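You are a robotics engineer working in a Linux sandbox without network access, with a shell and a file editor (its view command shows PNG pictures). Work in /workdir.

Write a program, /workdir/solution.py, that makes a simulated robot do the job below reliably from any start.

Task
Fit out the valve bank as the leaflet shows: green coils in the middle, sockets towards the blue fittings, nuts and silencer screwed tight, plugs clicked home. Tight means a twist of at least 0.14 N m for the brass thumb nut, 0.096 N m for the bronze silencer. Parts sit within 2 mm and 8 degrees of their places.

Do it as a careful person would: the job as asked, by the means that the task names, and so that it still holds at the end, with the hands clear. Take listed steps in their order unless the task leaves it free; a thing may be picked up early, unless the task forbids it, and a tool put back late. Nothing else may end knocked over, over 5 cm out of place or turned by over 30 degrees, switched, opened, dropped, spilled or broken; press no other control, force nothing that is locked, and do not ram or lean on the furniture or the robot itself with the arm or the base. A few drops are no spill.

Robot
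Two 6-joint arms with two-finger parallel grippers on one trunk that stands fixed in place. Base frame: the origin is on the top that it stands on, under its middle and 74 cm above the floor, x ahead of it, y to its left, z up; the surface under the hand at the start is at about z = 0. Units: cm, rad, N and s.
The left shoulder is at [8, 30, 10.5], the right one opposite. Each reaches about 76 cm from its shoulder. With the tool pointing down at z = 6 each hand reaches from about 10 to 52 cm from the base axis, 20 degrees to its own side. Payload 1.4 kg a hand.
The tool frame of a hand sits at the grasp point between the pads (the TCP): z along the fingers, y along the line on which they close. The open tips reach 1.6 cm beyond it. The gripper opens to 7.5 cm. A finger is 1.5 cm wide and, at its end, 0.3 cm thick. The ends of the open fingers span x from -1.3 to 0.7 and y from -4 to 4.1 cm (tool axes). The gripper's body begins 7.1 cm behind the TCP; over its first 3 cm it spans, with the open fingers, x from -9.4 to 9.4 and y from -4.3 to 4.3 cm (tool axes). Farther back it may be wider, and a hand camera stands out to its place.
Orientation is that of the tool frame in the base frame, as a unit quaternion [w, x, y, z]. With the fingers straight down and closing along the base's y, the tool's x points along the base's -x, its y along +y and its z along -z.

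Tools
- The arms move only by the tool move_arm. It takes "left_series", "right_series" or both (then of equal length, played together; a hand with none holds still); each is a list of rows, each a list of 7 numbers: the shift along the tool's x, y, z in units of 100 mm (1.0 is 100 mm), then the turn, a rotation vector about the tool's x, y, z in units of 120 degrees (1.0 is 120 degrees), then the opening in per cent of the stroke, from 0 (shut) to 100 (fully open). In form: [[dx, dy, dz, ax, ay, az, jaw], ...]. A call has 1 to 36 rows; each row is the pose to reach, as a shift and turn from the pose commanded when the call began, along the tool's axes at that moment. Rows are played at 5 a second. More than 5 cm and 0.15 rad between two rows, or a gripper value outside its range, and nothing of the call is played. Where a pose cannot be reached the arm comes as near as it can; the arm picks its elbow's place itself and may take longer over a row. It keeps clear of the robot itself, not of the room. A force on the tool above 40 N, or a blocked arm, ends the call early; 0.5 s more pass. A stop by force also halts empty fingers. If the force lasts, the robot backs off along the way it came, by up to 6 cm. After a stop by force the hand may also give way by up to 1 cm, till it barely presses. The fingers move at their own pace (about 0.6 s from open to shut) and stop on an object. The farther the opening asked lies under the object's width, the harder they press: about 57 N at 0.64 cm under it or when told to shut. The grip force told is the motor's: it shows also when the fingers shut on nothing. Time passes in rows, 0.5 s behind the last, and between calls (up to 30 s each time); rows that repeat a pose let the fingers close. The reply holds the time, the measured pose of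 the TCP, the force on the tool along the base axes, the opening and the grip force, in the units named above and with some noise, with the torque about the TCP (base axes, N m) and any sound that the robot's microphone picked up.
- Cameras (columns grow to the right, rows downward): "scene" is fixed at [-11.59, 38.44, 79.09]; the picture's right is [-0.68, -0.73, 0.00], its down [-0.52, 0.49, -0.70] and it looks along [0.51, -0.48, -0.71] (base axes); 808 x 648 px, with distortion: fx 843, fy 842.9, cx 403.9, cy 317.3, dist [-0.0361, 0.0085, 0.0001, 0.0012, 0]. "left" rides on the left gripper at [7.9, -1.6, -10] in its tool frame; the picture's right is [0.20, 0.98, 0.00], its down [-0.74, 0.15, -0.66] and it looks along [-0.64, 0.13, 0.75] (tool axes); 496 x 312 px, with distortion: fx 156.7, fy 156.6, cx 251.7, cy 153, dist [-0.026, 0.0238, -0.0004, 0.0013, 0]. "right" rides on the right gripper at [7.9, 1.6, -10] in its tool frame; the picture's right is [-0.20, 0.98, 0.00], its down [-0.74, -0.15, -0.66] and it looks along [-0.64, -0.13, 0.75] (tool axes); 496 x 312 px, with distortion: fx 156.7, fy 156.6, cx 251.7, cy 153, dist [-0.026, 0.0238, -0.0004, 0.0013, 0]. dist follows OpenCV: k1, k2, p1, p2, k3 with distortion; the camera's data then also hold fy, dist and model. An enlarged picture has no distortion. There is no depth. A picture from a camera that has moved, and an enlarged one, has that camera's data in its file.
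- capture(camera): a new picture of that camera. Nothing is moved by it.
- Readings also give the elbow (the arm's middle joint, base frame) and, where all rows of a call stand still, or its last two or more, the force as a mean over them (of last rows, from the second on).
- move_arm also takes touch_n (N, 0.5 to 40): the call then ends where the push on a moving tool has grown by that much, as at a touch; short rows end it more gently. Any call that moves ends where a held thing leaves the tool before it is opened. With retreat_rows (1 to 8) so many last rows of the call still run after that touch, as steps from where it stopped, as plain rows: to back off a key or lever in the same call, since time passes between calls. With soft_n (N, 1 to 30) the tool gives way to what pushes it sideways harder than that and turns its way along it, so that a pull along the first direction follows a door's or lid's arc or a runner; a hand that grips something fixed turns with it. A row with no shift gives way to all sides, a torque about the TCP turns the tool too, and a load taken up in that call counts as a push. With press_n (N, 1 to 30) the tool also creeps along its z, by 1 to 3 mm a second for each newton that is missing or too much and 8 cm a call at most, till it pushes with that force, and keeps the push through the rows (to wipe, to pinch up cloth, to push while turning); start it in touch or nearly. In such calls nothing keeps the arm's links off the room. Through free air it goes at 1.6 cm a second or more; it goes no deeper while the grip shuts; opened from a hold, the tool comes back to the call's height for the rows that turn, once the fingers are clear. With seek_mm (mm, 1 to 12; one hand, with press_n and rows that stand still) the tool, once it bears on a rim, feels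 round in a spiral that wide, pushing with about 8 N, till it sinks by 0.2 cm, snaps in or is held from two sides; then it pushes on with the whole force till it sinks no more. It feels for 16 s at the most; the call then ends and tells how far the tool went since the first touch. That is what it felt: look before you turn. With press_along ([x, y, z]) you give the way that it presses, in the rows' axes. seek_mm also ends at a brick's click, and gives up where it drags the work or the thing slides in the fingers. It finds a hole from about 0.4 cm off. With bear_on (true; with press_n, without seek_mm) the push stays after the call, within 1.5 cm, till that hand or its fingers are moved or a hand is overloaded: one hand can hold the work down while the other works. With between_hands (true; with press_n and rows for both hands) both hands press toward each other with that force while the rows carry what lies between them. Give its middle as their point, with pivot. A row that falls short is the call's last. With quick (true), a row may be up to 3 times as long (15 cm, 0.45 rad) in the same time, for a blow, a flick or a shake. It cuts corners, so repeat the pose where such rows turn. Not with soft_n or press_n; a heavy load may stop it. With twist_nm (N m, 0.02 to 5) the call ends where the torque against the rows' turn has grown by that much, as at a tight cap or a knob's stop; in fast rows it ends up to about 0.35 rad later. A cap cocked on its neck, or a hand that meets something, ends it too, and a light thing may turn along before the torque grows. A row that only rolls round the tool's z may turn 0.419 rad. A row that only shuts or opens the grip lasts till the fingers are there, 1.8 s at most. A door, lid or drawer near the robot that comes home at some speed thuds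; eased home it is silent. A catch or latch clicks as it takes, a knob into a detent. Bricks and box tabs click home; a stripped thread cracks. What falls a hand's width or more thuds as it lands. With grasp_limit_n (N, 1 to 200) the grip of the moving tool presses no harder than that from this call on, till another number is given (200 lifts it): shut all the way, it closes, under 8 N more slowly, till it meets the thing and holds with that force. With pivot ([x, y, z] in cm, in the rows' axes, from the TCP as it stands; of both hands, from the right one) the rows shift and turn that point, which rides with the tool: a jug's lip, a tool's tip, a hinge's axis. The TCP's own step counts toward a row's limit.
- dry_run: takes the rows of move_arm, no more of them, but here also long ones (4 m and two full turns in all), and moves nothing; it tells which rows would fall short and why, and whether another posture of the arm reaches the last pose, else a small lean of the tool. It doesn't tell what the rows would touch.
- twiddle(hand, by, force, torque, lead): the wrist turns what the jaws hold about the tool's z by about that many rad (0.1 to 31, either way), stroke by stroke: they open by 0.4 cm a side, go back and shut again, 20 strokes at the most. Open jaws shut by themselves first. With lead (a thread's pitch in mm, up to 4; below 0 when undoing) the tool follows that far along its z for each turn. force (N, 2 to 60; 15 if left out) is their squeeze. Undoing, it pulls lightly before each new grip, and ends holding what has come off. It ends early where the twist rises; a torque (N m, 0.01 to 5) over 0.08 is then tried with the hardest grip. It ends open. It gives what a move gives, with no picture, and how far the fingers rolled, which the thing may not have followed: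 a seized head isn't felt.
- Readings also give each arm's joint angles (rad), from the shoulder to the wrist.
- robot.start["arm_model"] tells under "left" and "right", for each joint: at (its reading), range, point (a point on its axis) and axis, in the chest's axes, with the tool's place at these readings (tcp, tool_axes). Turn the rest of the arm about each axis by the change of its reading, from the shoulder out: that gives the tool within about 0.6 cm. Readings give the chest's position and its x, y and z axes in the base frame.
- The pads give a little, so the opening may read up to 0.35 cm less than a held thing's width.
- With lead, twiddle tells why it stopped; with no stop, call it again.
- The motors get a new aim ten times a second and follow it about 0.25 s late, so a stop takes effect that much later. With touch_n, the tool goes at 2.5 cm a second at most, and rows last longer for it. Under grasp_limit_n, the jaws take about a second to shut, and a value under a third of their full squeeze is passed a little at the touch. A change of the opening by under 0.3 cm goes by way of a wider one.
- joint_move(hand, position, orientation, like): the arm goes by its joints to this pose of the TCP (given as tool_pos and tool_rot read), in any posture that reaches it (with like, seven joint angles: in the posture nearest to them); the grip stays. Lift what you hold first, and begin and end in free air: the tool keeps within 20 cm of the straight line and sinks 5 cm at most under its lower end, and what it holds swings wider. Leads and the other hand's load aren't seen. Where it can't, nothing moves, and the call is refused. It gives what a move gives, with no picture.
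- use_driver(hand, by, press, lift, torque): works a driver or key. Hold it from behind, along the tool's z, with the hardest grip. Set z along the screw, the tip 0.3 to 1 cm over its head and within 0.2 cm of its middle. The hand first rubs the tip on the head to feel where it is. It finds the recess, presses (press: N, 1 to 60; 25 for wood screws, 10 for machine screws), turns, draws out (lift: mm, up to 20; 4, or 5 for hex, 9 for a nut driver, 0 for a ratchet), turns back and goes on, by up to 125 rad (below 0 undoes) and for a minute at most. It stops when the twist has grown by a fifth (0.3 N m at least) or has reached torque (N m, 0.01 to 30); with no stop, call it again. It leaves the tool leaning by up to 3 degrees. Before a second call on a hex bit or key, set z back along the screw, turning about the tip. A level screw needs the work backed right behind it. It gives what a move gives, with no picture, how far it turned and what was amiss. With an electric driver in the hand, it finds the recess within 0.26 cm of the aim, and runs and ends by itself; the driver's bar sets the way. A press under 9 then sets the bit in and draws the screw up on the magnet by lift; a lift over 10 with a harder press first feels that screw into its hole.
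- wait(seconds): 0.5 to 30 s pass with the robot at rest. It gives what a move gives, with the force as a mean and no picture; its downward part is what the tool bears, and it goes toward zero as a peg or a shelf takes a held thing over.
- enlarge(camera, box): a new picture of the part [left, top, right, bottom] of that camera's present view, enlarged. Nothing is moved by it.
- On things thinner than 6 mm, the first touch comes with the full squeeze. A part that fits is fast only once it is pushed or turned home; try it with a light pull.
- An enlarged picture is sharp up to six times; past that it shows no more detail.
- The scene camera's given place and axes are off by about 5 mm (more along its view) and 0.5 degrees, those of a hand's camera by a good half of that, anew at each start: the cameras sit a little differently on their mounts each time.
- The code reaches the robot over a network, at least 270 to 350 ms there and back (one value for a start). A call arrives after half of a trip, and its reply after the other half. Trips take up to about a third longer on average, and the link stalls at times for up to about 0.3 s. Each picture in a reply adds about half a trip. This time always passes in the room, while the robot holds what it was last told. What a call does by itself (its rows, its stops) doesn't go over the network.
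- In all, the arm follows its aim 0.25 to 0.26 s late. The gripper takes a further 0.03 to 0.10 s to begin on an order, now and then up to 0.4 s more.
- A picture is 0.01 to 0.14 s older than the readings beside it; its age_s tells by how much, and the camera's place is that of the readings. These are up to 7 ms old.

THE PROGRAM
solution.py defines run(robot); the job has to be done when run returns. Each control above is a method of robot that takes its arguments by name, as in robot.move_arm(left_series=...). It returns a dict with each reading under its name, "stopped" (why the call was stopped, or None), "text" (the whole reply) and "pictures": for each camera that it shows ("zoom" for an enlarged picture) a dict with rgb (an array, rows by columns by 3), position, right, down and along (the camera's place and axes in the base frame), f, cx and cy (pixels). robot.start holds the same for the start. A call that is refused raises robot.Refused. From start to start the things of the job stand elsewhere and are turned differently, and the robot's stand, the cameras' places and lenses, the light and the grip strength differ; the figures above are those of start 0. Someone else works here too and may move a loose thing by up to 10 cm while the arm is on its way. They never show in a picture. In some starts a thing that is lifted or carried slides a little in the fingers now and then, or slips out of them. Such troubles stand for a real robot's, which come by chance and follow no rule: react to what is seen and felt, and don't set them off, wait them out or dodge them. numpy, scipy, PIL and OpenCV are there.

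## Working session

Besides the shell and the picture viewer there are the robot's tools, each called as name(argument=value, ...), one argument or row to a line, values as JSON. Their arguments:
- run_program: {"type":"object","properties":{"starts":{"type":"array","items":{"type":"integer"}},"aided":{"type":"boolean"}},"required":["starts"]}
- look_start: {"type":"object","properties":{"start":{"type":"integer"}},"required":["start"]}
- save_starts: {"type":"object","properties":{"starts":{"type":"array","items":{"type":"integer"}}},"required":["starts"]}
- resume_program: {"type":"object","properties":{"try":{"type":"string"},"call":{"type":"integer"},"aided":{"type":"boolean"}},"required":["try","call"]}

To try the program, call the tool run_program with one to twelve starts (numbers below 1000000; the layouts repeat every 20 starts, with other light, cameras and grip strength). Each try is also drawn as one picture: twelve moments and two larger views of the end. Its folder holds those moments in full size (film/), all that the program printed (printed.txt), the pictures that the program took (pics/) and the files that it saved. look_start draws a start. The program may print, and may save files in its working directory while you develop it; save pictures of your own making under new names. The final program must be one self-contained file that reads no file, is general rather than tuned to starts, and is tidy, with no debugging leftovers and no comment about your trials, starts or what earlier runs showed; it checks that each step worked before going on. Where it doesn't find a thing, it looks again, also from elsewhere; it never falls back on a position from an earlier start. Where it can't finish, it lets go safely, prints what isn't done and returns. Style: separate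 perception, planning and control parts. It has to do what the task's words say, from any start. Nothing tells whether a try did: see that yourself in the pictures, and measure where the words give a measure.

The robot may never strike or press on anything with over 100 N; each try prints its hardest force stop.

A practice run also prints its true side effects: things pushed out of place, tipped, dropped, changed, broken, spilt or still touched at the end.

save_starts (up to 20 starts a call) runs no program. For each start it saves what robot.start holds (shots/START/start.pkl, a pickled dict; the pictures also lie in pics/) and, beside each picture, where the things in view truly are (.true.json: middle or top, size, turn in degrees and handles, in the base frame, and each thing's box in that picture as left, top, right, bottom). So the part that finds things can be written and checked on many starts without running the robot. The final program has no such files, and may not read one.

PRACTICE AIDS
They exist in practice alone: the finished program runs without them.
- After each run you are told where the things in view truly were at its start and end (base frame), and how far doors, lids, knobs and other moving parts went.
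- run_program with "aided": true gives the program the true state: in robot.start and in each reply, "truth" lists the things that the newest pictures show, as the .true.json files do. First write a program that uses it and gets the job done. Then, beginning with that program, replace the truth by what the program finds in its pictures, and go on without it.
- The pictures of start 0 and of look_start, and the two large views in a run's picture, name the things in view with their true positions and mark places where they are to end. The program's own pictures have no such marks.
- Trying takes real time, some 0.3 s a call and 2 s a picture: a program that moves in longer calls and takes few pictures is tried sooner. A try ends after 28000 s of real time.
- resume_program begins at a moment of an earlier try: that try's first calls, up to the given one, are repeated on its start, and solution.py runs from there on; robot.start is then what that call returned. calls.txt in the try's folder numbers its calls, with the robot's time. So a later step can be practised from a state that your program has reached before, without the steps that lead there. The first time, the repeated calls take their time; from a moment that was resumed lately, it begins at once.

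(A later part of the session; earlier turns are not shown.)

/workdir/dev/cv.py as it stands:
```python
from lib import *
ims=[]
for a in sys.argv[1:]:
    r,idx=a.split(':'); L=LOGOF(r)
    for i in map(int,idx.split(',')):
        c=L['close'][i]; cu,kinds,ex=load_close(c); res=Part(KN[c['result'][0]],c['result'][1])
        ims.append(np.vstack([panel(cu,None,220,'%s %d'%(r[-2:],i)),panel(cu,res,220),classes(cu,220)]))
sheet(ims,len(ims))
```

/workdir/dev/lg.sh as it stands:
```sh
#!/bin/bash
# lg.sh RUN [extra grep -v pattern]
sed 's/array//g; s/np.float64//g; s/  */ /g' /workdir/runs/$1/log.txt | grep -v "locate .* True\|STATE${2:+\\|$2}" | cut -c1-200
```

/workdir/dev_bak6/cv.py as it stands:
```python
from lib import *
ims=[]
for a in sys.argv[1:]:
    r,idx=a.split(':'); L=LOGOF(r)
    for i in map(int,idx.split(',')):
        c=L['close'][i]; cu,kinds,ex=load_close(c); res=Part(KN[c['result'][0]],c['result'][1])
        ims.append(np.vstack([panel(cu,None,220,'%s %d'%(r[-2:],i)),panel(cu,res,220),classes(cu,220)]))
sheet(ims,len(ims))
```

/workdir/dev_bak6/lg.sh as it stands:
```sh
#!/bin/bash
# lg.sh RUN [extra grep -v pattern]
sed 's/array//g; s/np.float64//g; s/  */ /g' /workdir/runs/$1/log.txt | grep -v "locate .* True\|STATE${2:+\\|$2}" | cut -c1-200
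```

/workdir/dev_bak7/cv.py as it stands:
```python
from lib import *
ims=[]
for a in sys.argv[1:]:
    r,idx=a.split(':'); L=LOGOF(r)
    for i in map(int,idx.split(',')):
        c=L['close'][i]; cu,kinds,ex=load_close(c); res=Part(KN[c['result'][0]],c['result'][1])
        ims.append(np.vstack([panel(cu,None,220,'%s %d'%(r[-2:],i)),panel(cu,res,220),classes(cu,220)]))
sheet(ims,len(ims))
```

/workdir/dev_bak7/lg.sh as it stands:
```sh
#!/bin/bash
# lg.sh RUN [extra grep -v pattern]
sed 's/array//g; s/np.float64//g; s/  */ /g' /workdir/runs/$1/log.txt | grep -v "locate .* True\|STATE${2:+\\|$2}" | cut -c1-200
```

```bash
cd /workdir/dev; ./lg.sh 031_start85 | sed -n '/DONE coil 3/,$p' | head -120
```

```text
193 322 # DONE coil 3 (([0.2, 0. , 5.5]), 0, -91.0)
193 322 route [-2.39 17.17 3.1 ] cost 0.36 left cpu 0.0
196 330 Closeup 40 black coil 2 [-3.14 18.73 3.06] tilt 0 [0.82 0.74] ('moved', ([-0.75, 1.57, -0.04]), ([-0.1 , 0.17, -3.57]))
196 330 route [-3.14 18.73 3.06] cost 0.21 left cpu 0.0
199 335 Closeup 41 black coil 2 [-3.13 18.73 3.09] tilt 0 [0.8 0.78] ('moved', ([ 0.01, -0.01, 0.03]), ([-0. , 0.08, 0.36]))
199 335 route [-3.13 18.73 3.09] cost -0.44 left cpu 0.0
204 343 HeldCloseup 42 black coil 2 [-0.13 -1.52 1.88] tilt 180 [0.77 0.75] ('moved', ([-0.06, -0.01, 0.03]), ([ 0.15, -0.04, -0.39]))
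204 343 # picked left black coil [-3.13 18.73 3.09] lean 0 w 3.35 est [-3.18 18.82 5.8 ] err [-0.08 0.12 0.1 ] tilt 0 yaw 99.0
205 348 !! DROP black coil 12 29 [-1.18 9.64 14.46]
207 351 !! coil 4: dropped
210 354 # recovered; missing [1, 0, 0, 0, 0]
217 365 Closeup 43 black coil 1 [-10.17 9.36 1.9 ] tilt 113 [0.51 0.47] 
220 371 Closeup 44 black coil 0 [-4.82 6.16 6.14] tilt 13 [0.42 0.28] 
221 371 Closeup 45 black coil 1 [-10.58 9.21 1.54] tilt 90 [0.29 0.69] 
226 382 Closeup 46 black coil 1 [-10.66 9.15 1.53] tilt 90 [0.02 0.76] 
231 396 Closeup 47 black coil 1 [-10.9 8.94 1.78] tilt 77 [0.41 0.61] 
232 396 Closeup 48 black coil 1 [-23.53 9.88 2.34] tilt 71 [0.26 0.67] 
235 403 Closeup 49 black coil 2 [-10.52 9.2 1.54] tilt 90 [0.35 0.71] 
235 403 route [-10.52 9.2 1.54] cost 2.83 left cpu 2.7
238 411 Closeup 50 black coil 1 [-10.55 9.2 1.5 ] tilt 91 [0.31 0.74] ('moved', ([-0.02, 0.01, -0.03]), ([ 0.1 , -0.64, 0.34]))
238 411 route [-10.55 9.2 1.5 ] cost 2.53 left cpu 0.0
245 422 HeldCloseup 51 black coil 1 [-1.78 0.02 0.62] tilt 89 [0.26 0.65] ('moved', ([0.02, 0.02, 0.04]), ([-1.3 , -0.38, -0.51]))
245 422 # picked left black coil [-10.55 9.2 1.5 ] lean 1 w 2.96 est [-10.61 9.27 4.24] err [-0.01 -0.03 -0.06] tilt 90 yaw -38.0
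249 427 HeldCloseup 52 black coil 2 [-1.82 0.08 0.71] tilt 88 [0.86 0.6 ] ('moved', ([-0.04, 0.06, 0.08]), ([-0.73, 1.21, 0.24]))
249 427 height 1.19 est [-3.05 20.89 4.13] err [ 0.15 -0.01 -0.07] tilt 88 yaw 42.0
250 432 # lined [-3.12 23.02 2.98] lean 2 est [-3.14 20.9 3.6 ] err [ 0.06 -0. -0.1 ] tilt 87 yaw 64.0
253 437 # set down [-3.12 23.02 2.98] tilt 90
253 437 route [-3.11 20.88 2.99] cost 1.66 left cpu 2.6
256 446 Closeup 53 black coil 2 [-3.25 20.86 3.05] tilt 90 [0.68 0.73] ('moved', ([-0.14, -0.02, 0.06]), ([-0.03, 0.07, 0.09]))
256 446 route [-3.25 20.86 3.05] cost 1.36 left cpu 0.0
261 455 HeldCloseup 54 black coil 2 [-0.74 -1.54 1.61] tilt 136 [0.41 0.77] ('moved', ([ 0. , -0.02, -0.03]), ([0.86, 0.92, 0.14]))
261 455 # picked left black coil [-3.25 20.86 3.05] lean 45 w 3.36 est [-3.63 20.93 5.6 ] err [-0.03 -0.17 0. ] tilt 89 yaw -8.0
265 462 HeldCloseup 55 black coil 1 [-0.81 -1.54 1.76] tilt 136 [0.24 0.79] ('moved', ([-0.07, -0. , 0.15]), ([0.49, 0.54, 0.52]))
265 462 height 0.98 est [-3.12 21. 3.99] err [-0.02 -0.1 -0.01] tilt 2 yaw 120.0
268 471 # lined [-4.41 20.14 1.5 ] lean 44 est [-3.18 21.08 3.59] err [ 0.02 -0.02 -0.01] tilt 2 yaw 120.0
271 476 # set down [-4.41 20.14 1.5 ] tilt 0
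271 476 route [-3.11 20.98 2.97] cost 0.36 left cpu 0.0
274 481 Closeup 56 black coil 2 [-3.17 20.96 3.09] tilt 0 [0.77 0.8 ] ('moved', ([-0.06, -0.01, 0.12]), ([-0.31, 0.02, 0.2 ]))
274 481 route [-3.17 20.96 3.09] cost 0.06 left cpu 0.0
279 489 HeldCloseup 57 black coil 2 [ 0. -1.52 2. ] tilt 180 [0.71 0.77] ('moved', ([-0.05, -0. , 0. ]), ([-0.18, 0.13, -0.2 ]))
279 489 # picked left black coil [-3.17 20.96 3.09] lean 0 w 3.36 est [-3.36 20.97 5.69] err [-0.06 -0.03 0.09] tilt 1 yaw 120.0
280 497 !! DROP black coil 24 31 [ 0.17 0.03 13.59]
282 500 !! coil 4: dropped
286 502 Closeup 58 black coil 0 [-6.53 3.5 5. ] tilt 81 [0.73 0.33] 
286 502 # recovered; missing [1, 0, 0, 0, 0]
293 519 Closeup 59 black coil 2 [-7.74 2.54 2.82] tilt 161 [0.81 0.44] 
293 519 route [-7.74 2.54 2.82] cost 4.77 left cpu 3.0
296 533 Closeup 60 black coil 2 [-6.08 3.19 4.69] tilt 90 [0.7 0.52] ('moved', ([1.66, 0.65, 1.87]), ([-92.35, 58.65, 33.34]))
296 533 route [-6.08 3.19 4.69] cost 6.44 left cpu 0.0
299 544 Closeup 61 black coil 2 [-8.02 2.59 2.57] tilt 125 [0.87 0.82] ('moved', ([-1.95, -0.6 , -2.11]), ([129.7 , -70.76, -22.01]))
299 544 route [-8.02 2.59 2.57] cost 5.01 left cpu 0.0
302 555 Closeup 62 black coil 2 [-8. 2.55 2.57] tilt 126 [0.73 0.83] ('moved', ([ 0.02, -0.04, -0. ]), ([-1.02, 0.16, 0.29]))
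302 555 route [-8. 2.55 2.57] cost 3.01 left cpu 0.0
309 566 HeldCloseup 63 black coil 2 [-1.37 0.06 1.86] tilt 30 [0.49 0.7 ] ('moved', ([-0.04, 0.06, 0.06]), ([-1.12, 0.08, -0.62]))
309 566 # picked left black coil [-8. 2.55 2.57] lean 24 w 2.97 est [-7.77 2.28 5.42] err [ 0.13 -0.02 0.02] tilt 126 yaw 123.0
314 578 HeldCloseup 64 black coil 2 [-1.41 0.06 1.83] tilt 29 [0.9 0.67] ('moved', ([-0.04, -0. , -0.03]), ([ 0.45, -1.19, 0.14]))
314 578 height 1.06 est [ 7.89 23.11 4.08] err [-0.11 0.11 0.08] tilt 179 yaw -3.0
318 582 HeldCloseup 65 black coil 2 [-1.4 0.05 1.83] tilt 29 [0.91 0.7 ] ('moved', ([ 0. , -0.01, 0. ]), ([0.16, 0.06, 0.12]))
318 582 height 0.63 est [ 8.01 23.2 3.62] err [-0.09 0.1 0.02] tilt 179 yaw -2.0
321 591 # lined [ 8.1 21.79 4.48] lean 29 est [ 8. 23.2 3.71] err [-0.1 0. 0.11] tilt 179 yaw -2.0
324 596 # set down [ 8.1 21.79 4.48] tilt 180
324 596 route [ 8.16 23.17 3.06] cost 3.49 left cpu 3.4
327 606 Closeup 66 black coil 0 [ 9.43 24.58 2.98] tilt 90 [0.12 0.19] ('moved', ([ 1.28, 1.41, -0.08]), ([ 10.68, 89.5 , -10.5 ]))
327 606 !! coil 4: the black coil is not where it was
330 611 # recovered; missing [1, 0, 0, 0, 0]
332 617 locate left False 0.94 41 [0.01 0.04 0.02] [ 0.04 -0.02 0.03] at [19.99 24.92 12.08]
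335 622 Closeup 67 black coil 2 [ 8.22 23.2 3.04] tilt 179 [0.44 0.68] 
335 622 route [ 8.22 23.2 3.04] cost 4.51 left cpu 3.4
338 634 Closeup 68 black coil 2 [ 8.21 23.14 3.07] tilt 178 [0.86 0.75] ('moved', ([-0.01, -0.05, 0.04]), ([ 0.26, -0.41, 0.14]))
338 634 route [ 8.21 23.14 3.07] cost 4.20 left cpu 0.0
345 646 HeldCloseup 69 black coil 2 [1.36 0.01 0.17] tilt 0 [0.85 0.73] ('moved', ([ 0.02, 0.01, -0.01]), ([-0.22, 0.34, -0.19]))
345 646 # picked left black coil [ 8.21 23.14 3.07] lean 2 w 2.95 est [ 8.06 23.17 5.7 ] err [ 0.06 -0.03 0.1 ] tilt 180 yaw -2.0
349 652 HeldCloseup 70 black coil 2 [1.33 0.06 0.22] tilt 2 [0.9 0.8] ('moved', ([-0.03, 0.05, 0.05]), ([-2.05, -0.24, 0.17]))
349 652 height 1.17 est [-3.05 20.97 4.15] err [0.05 0.07 0.05] tilt 178 yaw 60.0
353 656 HeldCloseup 71 black coil 2 [1.34 0.07 0.22] tilt 2 [0.91 0.81] ('moved', ([0., 0., 0.]), ([ 0.05, 0.12, -0.13]))
353 656 height 0.74 est [-3.04 20.89 3.72] err [-0.04 0.09 0.02] tilt 177 yaw 60.0
353 656 # lined [-1.79 20.14 4.48] lean 2 est [-3.04 20.89 3.72] err [-0.04 0.09 0.02] tilt 177 yaw 60.0
356 663 # set down [-1.79 20.14 4.48] tilt 180
356 663 route [-3.05 20.93 3.06] cost 3.32 left cpu 3.6
359 675 Closeup 72 black coil 1 [-3.1 20.75 2.88] tilt 91 [0.19 0.53] ('moved', ([-0.05, -0.19, -0.18]), ([ -62.98, -109.6 , 128.01]))
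359 675 route [-3.1 20.75 2.88] cost 2.49 left cpu 0.0
362 683 Closeup 73 black coil 2 [-3.06 20.83 3.03] tilt 180 [0.8 0.81] ('moved', ([0.04, 0.08, 0.15]), ([ -62.95, -109.13, 127.73]))
362 683 route [-3.06 20.83 3.03] cost 3.31 left cpu 0.0
365 691 Closeup 74 black coil 1 [-3.47 21.15 4.83] tilt 102 [0.2 0.55] ('moved', ([-0.41, 0.32, 1.8 ]), ([ 46.8 , -64.51, 39.85]))
365 691 route [-3.47 21.15 4.83] cost 2.63 left cpu 0.0
368 703 Closeup 75 black coil 2 [-3.45 20.77 3.22] tilt 170 [0.83 0.7 ] ('moved', ([ 0.02, -0.38, -1.61]), ([-56.77, 67.3 , -42.76]))
368 703 route [-3.45 20.77 3.22] cost 4.23 left cpu 0.0
368 703 !! coil 4: the black coil looks different each time
372 710 Closeup 76 black coil 2 [-3.17 21.04 3.25] tilt 173 [0.84 0.78] 
372 710 # recovered; missing [0, 0, 0, 0, 0]
372 710 route [-3.17 21.04 3.25] cost 6.53 left cpu 3.0
375 720 Closeup 77 black coil 2 [-3.04 20.78 3.02] tilt 180 [0.86 0.8 ] ('moved', ([ 0.13, -0.25, -0.23]), ([-6.25, 1.48, 0.24]))
375 720 route [-3.04 20.78 3.02] cost 3.31 left cpu 0.0
378 731 Closeup 78 black coil 1 [-3.08 20.74 2.9 ] tilt 91 [0.16 0.56] ('moved', ([-0.04, -0.04, -0.13]), ([ 62.93, 109.44, -127.85]))
378 731 route [-3.08 20.74 2.9 ] cost 2.49 left cpu 0.0
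381 739 Closeup 79 black coil 2 [-3.06 20.84 3.05] tilt 180 [0.8 0.82] ('moved', ([0.02, 0.1 , 0.15]), ([ -63.05, -109.15, 127.7 ]))
381 739 route [-3.06 20.84 3.05] cost 3.31 left cpu 0.0
384 747 Closeup 80 black coil 1 [-3.2 20.57 3.17] tilt 78 [0.17 0.54] ('moved', ([-0.14, -0.26, 0.12]), ([ -73.01, -118.05, -111.71]))
384 747 route [-3.2 20.57 3.17] cost 1.53 left cpu 0.0
384 747 !! coil 4: the black coil looks different each time
387 752 # recovered; missing [1, 0, 0, 0, 0]
390 759 Closeup 81 black coil 0 [-2.89 20.34 5.4 ] tilt 73 [0.08 0.26] 
395 768 Closeup 82 black coil 2 [-2.99 20.85 2.98] tilt 180 [0.83 0.76] 
395 768 route [-2.99 20.85 2.98] cost 3.33 left cpu 2.9
398 780 Closeup 83 black coil 1 [-3.21 20.56 3.16] tilt 77 [0.15 0.55] ('moved', ([-0.22, -0.3 , 0.17]), ([ -72.65, -119.04, -110.45]))
398 780 route [-3.21 20.56 3.16] cost 1.52 left cpu 0.0
402 794 Closeup 84 black coil 1 [-2.79 20.8 2.95] tilt 157 [0.21 0.68] ('moved', ([ 0.43, 0.25, -0.21]), ([ 99.31, -40.3 , -22.07]))
402 794 route [-2.79 20.8 2.95] cost 4.88 left cpu 0.0
405 804 Closeup 85 black coil 2 [-3.07 20.8 3.01] tilt 180 [0.81 0.77] ('moved', ([-0.28, -0. , 0.07]), ([ 26.74, -24.85, 175.65]))
405 804 route [-3.07 20.8 3.01] cost 3.31 left cpu 0.0
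408 814 Closeup 86 black coil 1 [-3.08 20.74 2.89] tilt 91 [0.07 0.54] ('moved', ([-0.01, -0.06, -0.12]), ([ 62.78, 109.56, -127.96]))
408 814 route [-3.08 20.74 2.89] cost 0.87 left cpu 0.0
408 814 !! coil 4: the black coil looks different each time
411 820 # recovered; missing [1, 0, 0, 0, 0]
414 826 Closeup 87 black coil 0 [-5.72 6.59 6.78] tilt 109 [0.38 0.31] 
415 826 Closeup 88 black coil 2 [-3. 20.86 3.05] tilt 180 [0.76 0.81] 
415 826 route [-3. 20.86 3.05] cost 3.32 left cpu 3.1
418 841 Closeup 89 black coil 1 [-3.1 20.72 2.94] tilt 89 [0.15 0.58] ('moved', ([-0.1 , -0.13, -0.11]), ([ 64.93, 109.87, 126.8 ]))
418 841 route [-3.1 20.72 2.94] cost 1.73 left cpu 0.0
421 850 Closeup 90 black coil 2 [-3.03 20.83 3.03] tilt 180 [0.76 0.79] ('moved', ([0.07, 0.1 , 0.1 ]), ([ 65.27, 110.27, 126.35]))
```

```bash
cd /workdir/dev; python3 cv.py 031_start85:66,72,73,74,78,83,84
```

```text
(no output)
```

View /workdir/v/a.png

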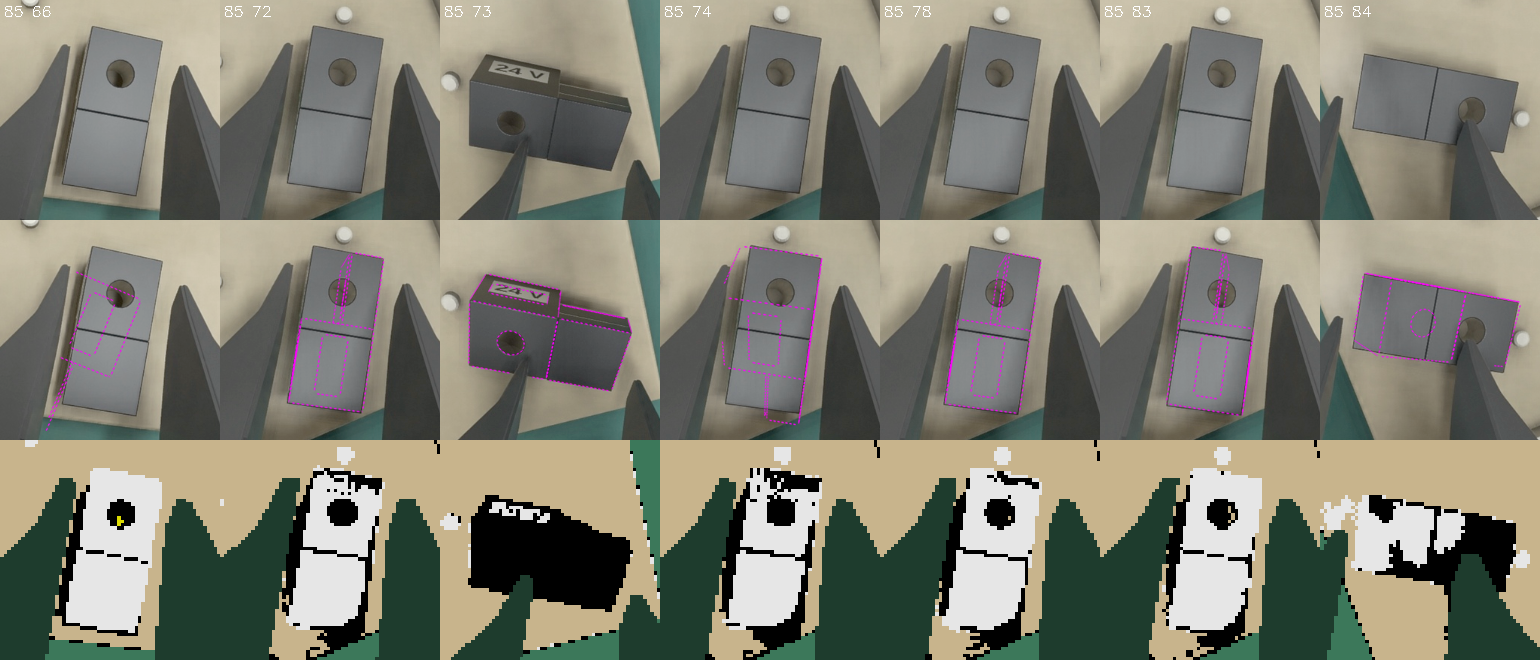

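```bash
cd /workdir/dev; for s in 81 84 85 89; do echo == $s; ./lg.sh 031_start$s | grep -B5 -A2 "fell short" | cut -c1-330; done; echo; ./lg.sh 031_start81 | grep -B6 -A3 "moved in the f\|not in the hand"
```

```text
== 81
1134 2452 route [ 5.91 -29.95 1.01] cost 3.56 right cpu 0.9
1138 2462 Closeup 108 plug 2 [ 0.7 -23.07 3.25] tilt 0 [0.87 0.74] ('moved', ([-0.12, 0.02, 0.05]), ([0.37, 0.17, 1.24]))
1138 2462 route [ 0.7 -23.07 3.25] cost 0.02 right cpu 0.0
1143 2470 HeldCloseup 109 plug 2 [-0.19 0.01 1.12] tilt 165 [0.69 0.67] ('moved', ([-0.03, 0.01, -0.23]), ([ 0.51, 0.39, -0.44]))
1143 2470 # picked right plug [ 0.7 -23.07 3.25] lean 15 w 2.02 est [ 0.67 -22.94 6.17] err [-0.03 0.06 0.07] tilt 1 yaw -109.0
1145 2477 !! plug 2: the right arm did not get there: it fell short
1148 2479 HeldCloseup 110 plug 2 [-0.22 0.01 1.14] tilt 163 [0.6 0.71] ('moved', ([-0.03, 0. , 0.02]), ([-0.11, 1.85, 0.32]))
1148 2479 # recovered; missing [0, 0, 1, 0, 0]
== 84
202 345 # DONE coil 3 (([0.2, 0. , 5.5]), 0, -90.0)
207 356 Closeup 45 black coil 2 [ 0.24 16.92 3.44] tilt 108 [0.7 0.69] 
207 356 route [ 0.24 16.92 3.44] cost 2.72 left cpu 2.6
210 365 Closeup 46 black coil 2 [ 0.17 16.9 3.43] tilt 108 [0.72 0.82] ('moved', ([-0.07, -0.02, -0.02]), ([-0.02, 0.14, 0.3 ]))
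210 365 route [ 0.17 16.9 3.43] cost 2.43 left cpu 0.0
212 370 !! coil 4: the left arm did not get there: it fell short
216 373 Closeup 47 black coil 2 [ 0.17 16.93 3.38] tilt 106 [0.73 0.81] 
216 373 # recovered; missing [0, 0, 0, 0, 0]
== 85
421 850 route [-3.03 20.83 3.03] cost 3.32 left cpu 0.0
424 861 Closeup 91 black coil 1 [-3.2 20.56 3.14] tilt 78 [0.14 0.53] ('moved', ([-0.17, -0.26, 0.11]), ([ -72.95, -118.13, -111.32]))
424 861 route [-3.2 20.56 3.14] cost 1.53 left cpu 0.0
428 876 Closeup 92 black coil 1 [-3.19 20.69 3.26] tilt 84 [0.18 0.57] ('moved', ([0.01, 0.13, 0.12]), ([ 5.73, -3.81, -0.03]))
428 876 route [-3.19 20.69 3.26] cost -3.22 left cpu 0.0
431 882 !! coil 4: the left arm did not get there: it fell short
435 886 Closeup 93 black coil 1 [-2.08 21.34 2.99] tilt 180 [0.28 0.75] 
436 886 Closeup 94 black coil 0 [-4.94 13.03 5.35] tilt 167 [0.09 0.26] 
--
600 1275 Closeup 135 black coil 2 [-21.55 22.11 3.19] tilt 74 [0.46 0.63] 
601 1275 Closeup 136 black coil 0 [-22.13 13.81 3.5 ] tilt 108 [0.52 0.25] 
601 1275 # recovered; missing [0, 0, 0, 0, 0]
601 1275 route [-21.55 22.11 3.19] cost 23.25 left cpu 2.3
602 1286 > move_arm {} | | left hand out of reach, approached as far as the arm can: row 9 (row 9: the arm would meet the robot's body; short by 0.5 cm and 0.0 rad)
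603 1287 !! coil 4: the left arm did not get there: it fell short
607 1292 Closeup 137 black coil 0 [-11.25 20.14 3.18] tilt 90 [0.18 0.32] 
607 1292 # recovered; missing [1, 0, 0, 0, 0]
== 89
477 971 !! nut 4: the nut is not where it was
480 977 # recovered; missing [0, 0, 0, 1, 0]
483 981 Closeup 62 nut 2 [7.67 6.23 2.6 ] tilt 86 [0.8 0.67] 
483 981 route [7.67 6.23 2.6 ] cost 40.43 left cpu 1.1
483 981 # shove False [7.67 6.23 2.6 ]
486 999 !! nut 4: the left arm did not get there: it fell short
490 1002 Closeup 63 nut 2 [7.68 6.34 2.59] tilt 95 [0.7 0.67] 
490 1002 # recovered; missing [0, 0, 0, 0, 0]

47 76 Closeup 14 black coil 2 [-0.52 18.51 3.07] tilt 0 [0.78 0.83] ('moved', ([-0.08, -0. , -0.01]), ([0.08, 0.07, 0.38]))
47 76 route [-0.52 18.51 3.07] cost -0.12 left cpu 0.0
54 87 HeldCloseup 15 black coil 1 [ 1.27 -0.01 1.27] tilt 177 [0.54 0.5 ] ('moved', ([-0.01, -0.01, 0.27]), ([ 0.05, 3.13, -0.98]))
54 87 # picked left black coil [-0.52 18.51 3.07] lean 0 w 2.93 est [-0.48 18.44 5.57] err [-0.08 0.04 1.47] tilt 7 yaw -90.0
58 91 HeldCloseup 16 black coil 2 [ 1.35 -0.03 2.51] tilt 175 [0.71 0.75] ('moved', ([ 0.08, -0.02, 1.24]), ([-0.5 , -8.49, 0.53]))
58 91 height 3.64 est [-0.02 10.49 8.89] err [-0.12 -0.01 0.19] tilt 10 yaw -91.0
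58 91 !! coil 1: the black coil has moved in the fingers
60 96 # fast False 0.48
63 98 HeldCloseup 17 black coil 2 [ 1.23 -0.02 2.67] tilt 173 [0.71 0.83] ('moved', ([-0.13, 0.01, 0.15]), ([ 0.27, -1.44, 0.12]))
63 98 # recovered; missing [0, 0, 0, 0, 0]
--
618 1262 locate right False 0.98 36 [-0. -0.01 -0.01] [-0.03 0.02 0.02] at [ 19.66 -24.81 12.17]
618 1262 route [16.95 -4.69 2.2 ] cost 1.16 right cpu 0.0
621 1268 Closeup 63 nut 2 [16.94 -4.74 2.21] tilt 0 [0.85 0.79] ('moved', ([-0. , -0.05, 0.02]), ([-0.12, -0.03, -4.29]))
621 1268 route [16.94 -4.74 2.21] cost 1.53 right cpu 0.3
625 1280 Closeup 64 nut 2 [16.86 -4.8 2.18] tilt 0 [0.83 0.73] ('moved', ([-0.09, -0.07, -0.03]), ([ 0.33, 0.03, -0.79]))
625 1280 route [16.86 -4.8 2.18] cost 0.73 right cpu 0.0
630 1289 !! nut 3: the nut is not in the hand as it should be
631 1290 > move_arm {} | stopped in row 1 (right hand): the held thing left the tool | 
635 1297 Closeup 65 nut 2 [17. -4.52 2.2 ] tilt 0 [0.77 0.79] 
661 1357 locate right False 1.00 32 [-0.01 -0. -0.01] [-0.02 0.02 0.03] at [ 19.85 -25.06 12.11]
```

```bash
cd /workdir/dev; ./lg.sh 031_start85 | sed -n '/set down/,$p' | tail -42; grep -h "fell short\|short" /workdir/runs/031_start8[1459]/calls.txt | head
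```

```text
601 1275 # recovered; missing [0, 0, 0, 0, 0]
601 1275 route [-21.55 22.11 3.19] cost 23.25 left cpu 2.3
602 1286 > move_arm {} | | left hand out of reach, approached as far as the arm can: row 9 (row 9: the arm would meet the robot's body; short by 0.5 cm and 0.0 rad)
603 1287 !! coil 4: the left arm did not get there: it fell short
607 1292 Closeup 137 black coil 0 [-11.25 20.14 3.18] tilt 90 [0.18 0.32] 
607 1292 # recovered; missing [1, 0, 0, 0, 0]
614 1306 Closeup 138 black coil 1 [-11.69 20.18 3.19] tilt 90 [0.36 0.68] 
617 1310 Closeup 139 black coil 2 [-11.36 22.3 3.15] tilt 79 [0.71 0.53] 
617 1310 route [-11.36 22.3 3.15] cost 1.59 left cpu 2.2
620 1321 Closeup 140 black coil 0 [-13.17 21.16 1.48] tilt 90 [-0.09 0.15] ('moved', ([-1.81, -1.14, -1.68]), ([-108.59, 43.33, 114.16]))
620 1321 !! coil 4: the black coil is not where it was
623 1326 # recovered; missing [1, 0, 0, 0, 0]
628 1336 Closeup 141 black coil 0 [-13.98 19.27 1.91] tilt 87 [0.12 0.21] 
637 1360 Closeup 142 black coil 1 [-11.73 21.12 3.62] tilt 99 [0.36 0.45] 
640 1366 Closeup 143 black coil 0 [-13.25 20.61 3.18] tilt 90 [0.2 0.41] 
641 1366 Closeup 144 black coil 1 [-21.47 23.09 1.91] tilt 130 [0.25 0.45] 
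644 1374 Closeup 145 black coil 1 [-12.16 25.37 1.48] tilt 90 [0.42 0.63] 
646 1380 locate left False 0.92 40 [ 0.02 -0.03 -0. ] [-0.01 -0.03 -0.08] at [20.05 24.99 12.2 ]
649 1385 Closeup 146 black coil 2 [-11.85 21.79 3.19] tilt 90 [0.64 0.68] 
649 1385 route [-11.85 21.79 3.19] cost 2.62 left cpu 2.3
652 1396 Closeup 147 black coil 2 [-11.75 20.14 3.26] tilt 90 [0.37 0.7 ] ('moved', ([ 0.1 , -1.65, 0.06]), ([ 0.56, -0.19, 178.86]))
652 1396 route [-11.75 20.14 3.26] cost 2.38 right cpu 0.0
656 1411 Closeup 148 black coil 1 [-11.65 20.27 3.29] tilt 90 [0.14 0.66] ('moved', ([0.1 , 0.13, 0.03]), ([ 0.02, 0. , -2.22]))
656 1411 route [-11.65 20.27 3.29] cost 1.58 right cpu 0.0
663 1422 HeldCloseup 149 black coil 1 [-1.39 -0.09 0.01] tilt 136 [0.08 0.63] ('moved', ([-0.16, -0.09, -0.02]), ([0.59, 0.72, 0.53]))
663 1422 # picked right black coil [-11.65 20.27 3.29] lean 45 w 2.94 est [-11.65 20.21 5.73] err [0.05 0.01 0.13] tilt 89 yaw -179.0
667 1431 HeldCloseup 150 black coil 2 [-1.45 -0.14 0.09] tilt 135 [0.48 0.7 ] ('moved', ([-0.06, -0.05, 0.08]), ([ 2.14, -0.86, 0.64]))
667 1431 height 0.54 est [-17.15 -3.51 2.09] err [0.05 0.19 0.19] tilt 2 yaw -106.0
668 1435 > move_arm {} | | the right forearm leant on something, up to 11 N
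669 1438 > move_arm {} | | the right forearm leant on something, up to 9 N
670 1440 > move_arm {} | | the right forearm leant on something, up to 5 N
673 1440 HeldCloseup 151 black coil 2 [-1.46 -0.15 0.17] tilt 137 [0.52 0.7 ] ('moved', ([-0.01, -0.01, 0.08]), ([-0.01, 1.85, 0.24]))
673 1440 height 0.95 est [-16.77 -3.25 2.4 ] err [0.03 0.15 0.1 ] tilt 3 yaw -107.0
676 1450 # lined [-15.24 -3.89 0. ] lean 43 est [-16.74 -3.33 2.19] err [0.26 0.17 0.19] tilt 4 yaw -106.0
679 1455 # set down [-15.24 -3.89 0. ] tilt 0
679 1455 route [-16.76 -3.33 2.13] cost 0.19 left cpu 0.0
683 1468 Closeup 152 black coil 2 [-16.94 -3.47 1.52] tilt 0 [0.58 0.74] ('moved', ([-0.18, -0.15, -0.61]), ([ 0.53, -0.56, -1.83]))
683 1468 route [-16.94 -3.47 1.52] cost -0.11 left cpu 0.0
687 1476 !! coil 4: the black coil is not in the hand as it should be
688 1477 > move_arm {} | stopped in row 1 (left hand): the held thing left the tool | 
690 1483 !! Not done: coil 4.
690 1483 cpu 355.160789618
```

```bash
cd /workdir/dev; cat p1c_arm.py p4_arm.py; grep -l "leant" /workdir/runs/0[23]*/log.txt; ./lg.sh 031_start85 | sed -n '/^431 /,/^602 /p' | grep -v "route\|Closeup" 
```

```text
# ======================================================================================================================
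# Model of an arm
# ======================================================================================================================

WRIST_POINTS = np.array([(x, y, z) for x in (-9.5, -5, 4) for y in (-3.3, 3.3) for z in (-3.3, 3.3)])
CAMERA_POINTS = np.array([(x - 0.2 * y, y, z) for x, z in ((4, -8), (7.8, -8.8), (10.5, -9.2), (10.5, -12.5))
                          for y in (-0.6, 1.6, 3.8)])      # of the right hand; the left one's are mirrored


def upper_arm_shape():
    """The upper arm with the dark bracket at its foot, in the frame behind the shoulder joint."""
    shape = Shape(1.0)
    shape.prism(rectangle(-3.5, 4.6, -3.6, 3.6, -2), rectangle(-3.5, 4.0, -3.6, 3.6, 7), BLACK, "")
    shape.turned([(4.4, -4), (4.4, 30)], PALE, [], spin(-Y * 0.11))
    return shape.finish()


UPPER_ARM_SHAPE = upper_arm_shape()


class Linkage:
    """An arm as its readings have it: a swivel, three pitch joints, a side tilt and a roll."""

    AXES = (2, 1, 1, 1, 0, 2)

    def __init__(self, start, side):
        model, used = start["arm_model"][side], [0, 1, 3, 4, 5, 6]
        chest = pose(np.array(start["chest axes"]).T, start["chest position"])
        points, axes = apply(chest, model["point"])[used], np.array(model["axis"])[used] @ chest[:3, :3].T
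        tool = chest @ pose(Rotation.from_matrix(np.array(model["tool_axes"]).T).as_matrix(), model["tcp"])
        wrist = points[5] + axes[5] * ((points[4] - points[5]) @ axes[5])
        self.foot = np.r_[points[0, :2], points[1, 2]]
        self.lengths = np.linalg.norm(np.diff([self.foot, *points[1:4], wrist], axis=0), axis=1)
        self.tip = -apply(inverse(tool), wrist)
        self.links = [shift(self.lengths[0]), *(shift(z=one) for one in self.lengths[1:]), shift(), shift(*self.tip)]
        here = self.solve(tool)
        signs = np.sign([axis @ frame[:3, own] for axis, frame, own in zip(axes, self.frames(here), self.AXES)])
        travel = np.array(model["range"])[used] - np.array(model["at"])[used, None]
        self.low, self.high = np.sort(here[:, None] + signs[:, None] * travel).T

    def frames(self, joints):
        """The frame behind each joint, and then the tool's."""
        frame, result = shift(*self.foot), []
        for index, (axis, link) in enumerate(zip(self.AXES, self.links)):
            result.append(frame @ axis_spins(axis, joints[..., index]))
            frame = result[-1] @ link
        return result + [frame]

    def tool(self, joints):
        return self.frames(joints)[-1]

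    def solve(self, tools):
        """The joint angles for tool poses. Out of reach, the elbow comes out straight or folded, beyond its range."""
        offset, upper, fore, hand = self.lengths
        wrist = tools[..., :3, 3] - tools[..., :3, :3] @ self.tip - self.foot
        swivel = np.arctan2(wrist[..., 1], wrist[..., 0])
        axes = axis_spins(2, -swivel) @ tools
        pitch = np.arctan2(axes[..., 0, 2], axes[..., 2, 2]) % (2 * np.pi)
        out = np.hypot(wrist[..., 0], wrist[..., 1]) - offset - hand * np.sin(pitch)
        up = wrist[..., 2] - hand * np.cos(pitch)
        elbow = np.arccos(np.clip((out ** 2 + up ** 2 - upper ** 2 - fore ** 2) / (2 * upper * fore), -1, 1))
        shoulder = np.arctan2(out, up) - np.arctan2(fore * np.sin(elbow), upper + fore * np.cos(elbow))
        return np.stack([swivel, shoulder, elbow, pitch - shoulder - elbow, -np.arcsin(np.clip(axes[..., 1, 2], -1, 1)),
                         np.arctan2(axes[..., 1, 0], axes[..., 1, 1])], axis=-1)

    def room(self, joints):
        """How far the joint that is nearest to an end of its range is from it."""
        return np.minimum(joints - self.low, self.high - joints).min(axis=-1)

    def hand(self, tools, joints, points):
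        """These points of the tool, and those of its camera and its wrist, at each of the tool poses."""
        wrists = tools @ shift(*-self.tip) @ axis_spins(2, -joints[:, 5])
        points = np.vstack([points, CAMERA_POINTS * (1, -np.sign(self.foot[1]), 1)])
        return np.concatenate([carry(tools, points), carry(wrists, WRIST_POINTS)], axis=1)

    def clearance(self, joints, points):
        """How far the hand stays from the robot's own feet, upper arms and trunk."""
        _, shoulder, *_, tools = self.frames(joints)
        points = self.hand(tools, joints, points)
        x, y, z = np.moveaxis(points, -1, 0)
        ahead, aside = np.abs(x - self.foot[0]), np.abs(np.abs(y) - abs(self.foot[1]))
        feet = np.maximum(np.maximum(ahead - 3.8, aside - 10.8), z - 6.3)
        columns = np.hypot(np.hypot(ahead, aside), np.maximum(z - 10, 0) * (y * self.foot[1] > 0)) - 6
        out, across, up = np.moveaxis((points - shoulder[:, None, :3, 3]) @ shoulder[:, :3, :3], -1, 0)
        upper_arm = np.hypot(np.hypot(out + 0.11 * up, across), np.minimum(up, 0)) - 4.7
        return np.min([feet, columns, upper_arm, np.hypot(x - 1.5, y) - 4.5], axis=(0, 2))


# ======================================================================================================================
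# Perception: where the hands are, and what lies on the table
# ======================================================================================================================


class Calibration:
    """Where an arm's tool truly is in the site frame, learnt from what its camera sees of the board.

    The unknowns are, for each joint, its offset, its sag under gravity and its backlash; then the error of the
    arm's foot and that of the tool. What they leave unexplained in the newest sight holds for postures near it.
    """

    DOUBT = np.r_[np.repeat([2.5, 0.8, 0.2], 6) * DEG, 4.0, 4.0, 0.4, np.array([0.5, 0.5, 1.5]) * DEG,
                  np.repeat([0.12, 0.4 * DEG], 3)]
    LEVERS = np.array([40, 40, 30, 10, 8, 4])
    SCATTER = np.linalg.inv(spread(0.05, 0.15))

    def __init__(self, linkage, base):
        self.linkage, self.base = linkage, base
        self.values, self.covariance = np.zeros(30), np.diag(self.DOUBT ** 2)
        self.newest, self.leftover = np.zeros(6), np.zeros(6)

    @property
    def stand(self):
        """The base frame in the site frame."""
        return nudge(self.base, self.values[18:24])

    def bends(self, joints, values):
        frames = self.linkage.frames(joints)
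        weight = carry(frames[-1], np.array([[-4.0, 0, -9.0]]))[..., 0, :]
        levers = np.stack([np.cross(frame[..., :3, axis], weight - frame[..., :3, 3])[..., 2]
                           for frame, axis in zip(frames, Linkage.AXES)], axis=-1)
        return values[..., :6] + values[..., 6:12] * levers / self.LEVERS + values[..., 12:18] * np.tanh(levers)

    def predict(self, joints, values):
        """The tool pose for each set of values."""
        tools = self.linkage.tool(joints + self.bends(joints, values))
        return np.array([nudge(self.base, one[18:24]) @ tool @ nudge(np.eye(4), one[24:])
                         for tool, one in zip(tools, values)])

    def slopes(self, joints):
        tools = self.predict(joints, self.values + 1e-4 * np.vstack([np.zeros(30), np.eye(30)]))
        return tools[0], np.array([gap(tool, tools[0]) for tool in tools[1:]]).T / 1e-4

    def tool(self, joints):
        nearness = np.exp(-np.sum((joints - self.newest) ** 2) / 0.3)
        return nudge(self.predict(joints, self.values[None])[0], nearness * self.leftover)

    def doubt(self, joints):
        """The covariance of the tool's pose."""
        slopes = self.slopes(joints)[1]
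        return slopes @ self.covariance @ slopes.T + self.SCATTER

    def learn(self, joints, tool, information):
        """Takes in a measured tool pose."""
        weight = information @ np.linalg.inv(np.eye(6) + self.SCATTER @ information)
        before, trust = self.values, np.linalg.inv(self.covariance)
        for _ in range(3):
            expected, slopes = self.slopes(joints)
            self.covariance = np.linalg.inv(trust + slopes.T @ weight @ slopes)
            pull = slopes.T @ weight @ gap(tool, expected) + trust @ (before - self.values)
            self.values = self.values + self.covariance @ pull
        self.newest = joints
        self.leftover = self.SCATTER @ weight @ gap(tool, self.predict(joints, self.values[None])[0])

    def rough_joints(self, tools):
        """The joint readings for many true tool poses, good enough for planning."""
        joints = self.linkage.solve(inverse(self.stand) @ tools @ inverse(nudge(np.eye(4), self.values[24:])))
        return joints - self.bends(joints, self.values)

    def rough_tools(self, joints):
        tools = self.linkage.tool(joints + self.bends(joints, self.values))
        return self.stand @ tools @ nudge(np.eye(4), self.values[24:])

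    def upper_arm(self, joints):
        return self.stand @ self.linkage.frames(joints + self.bends(joints, self.values))[1]

    def room(self, joints):
        """How far the joints are from their stops, both as read and as they stand, and the elbow from straight."""
        linkage, true = self.linkage, self.linkage.tool(joints)
        true[..., :3, :3] = self.stand[:3, :3].T @ self.rough_tools(joints)[..., :3, :3]
        return np.min([linkage.room(joints), linkage.room(linkage.solve(true)) + 0.05, joints[..., 2] - 0.3], axis=0)

    def joints(self, tool):
        aim = tool
        for _ in range(3):
            aim = nudge(aim, gap(tool, self.tool(self.rough_joints(aim))))
        return self.rough_joints(aim)
/workdir/runs/031_start85/log.txt
431 882 !! coil 4: the left arm did not get there: it fell short
436 886 # recovered; missing [1, 0, 0, 0, 0]
459 947 # picked left black coil [-2.15 21.29 3.15] lean 2 w 2.95 est [-2.08 21.17 5.71] err [ 0.02 -0.03 0.01] tilt 180 yaw 60.0
463 952 height 1.30 est [-3.07 21.05 4.32] err [-0.07 0.05 0.12] tilt 180 yaw 30.0
464 956 # lined [-2.34 19.59 4.48] lean 2 est [-3.11 20.83 3.65] err [-0.01 0.13 0.05] tilt 179 yaw 30.0
467 961 # set down [-2.34 19.59 4.48] tilt 180
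484 1010 # picked left black coil [-3.17 20.73 3.12] lean 1 w 2.92 est [-3.41 20.71 5.8 ] err [-0.11 0.01 0.1 ] tilt 180 yaw 30.0
488 1015 height 1.16 est [-3.19 20.84 4.15] err [-0.09 0.04 0.05] tilt 179 yaw 60.0
489 1020 # lined [-1.79 20.14 4.48] lean 0 est [-3.13 20.9 3.74] err [-0.03 0. 0.04] tilt 179 yaw 60.0
492 1025 # set down [-1.79 20.14 4.48] tilt 180
501 1053 !! coil 4: the black coil is not where it was
504 1058 # recovered; missing [1, 0, 0, 0, 0]
521 1096 # picked left black coil [-3.22 20.88 3.03] lean 45 w 2.96 est [-3.55 20.8 5.75] err [-0.25 0. 0.05] tilt 179 yaw 60.0
525 1105 height 0.60 est [-12.03 19.58 3.8 ] err [-0.13 -0.12 -0.3 ] tilt 92 yaw 180.0
528 1114 # lined [-11.9 21.19 1.67] lean 43 est [-11.93 19.92 3.81] err [-0.03 -0.08 -0.29] tilt 93 yaw 180.0
531 1119 # set down [-11.9 21.19 1.67] tilt 90
535 1134 !! coil 4: the black coil is not where it was
539 1140 # recovered; missing [1, 0, 0, 0, 0]
578 1226 locate right False 1.00 34 [-0. 0.02 -0.01] [-0.04 0. 0.06] at [ 19.93 -24.7 11.81]
590 1254 locate left False 0.92 46 [ 0.01 -0.05 -0.01] [-0.03 -0. -0.07] at [19.78 24.95 12.15]
596 1270 !! coil 4: the black coil is not where it was
601 1275 # recovered; missing [0, 0, 0, 0, 0]
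602 1286 > move_arm {} | | left hand out of reach, approached as far as the arm can: row 9 (row 9: the arm would meet the robot's body; short by 0.5 cm and 0.0 rad)
```

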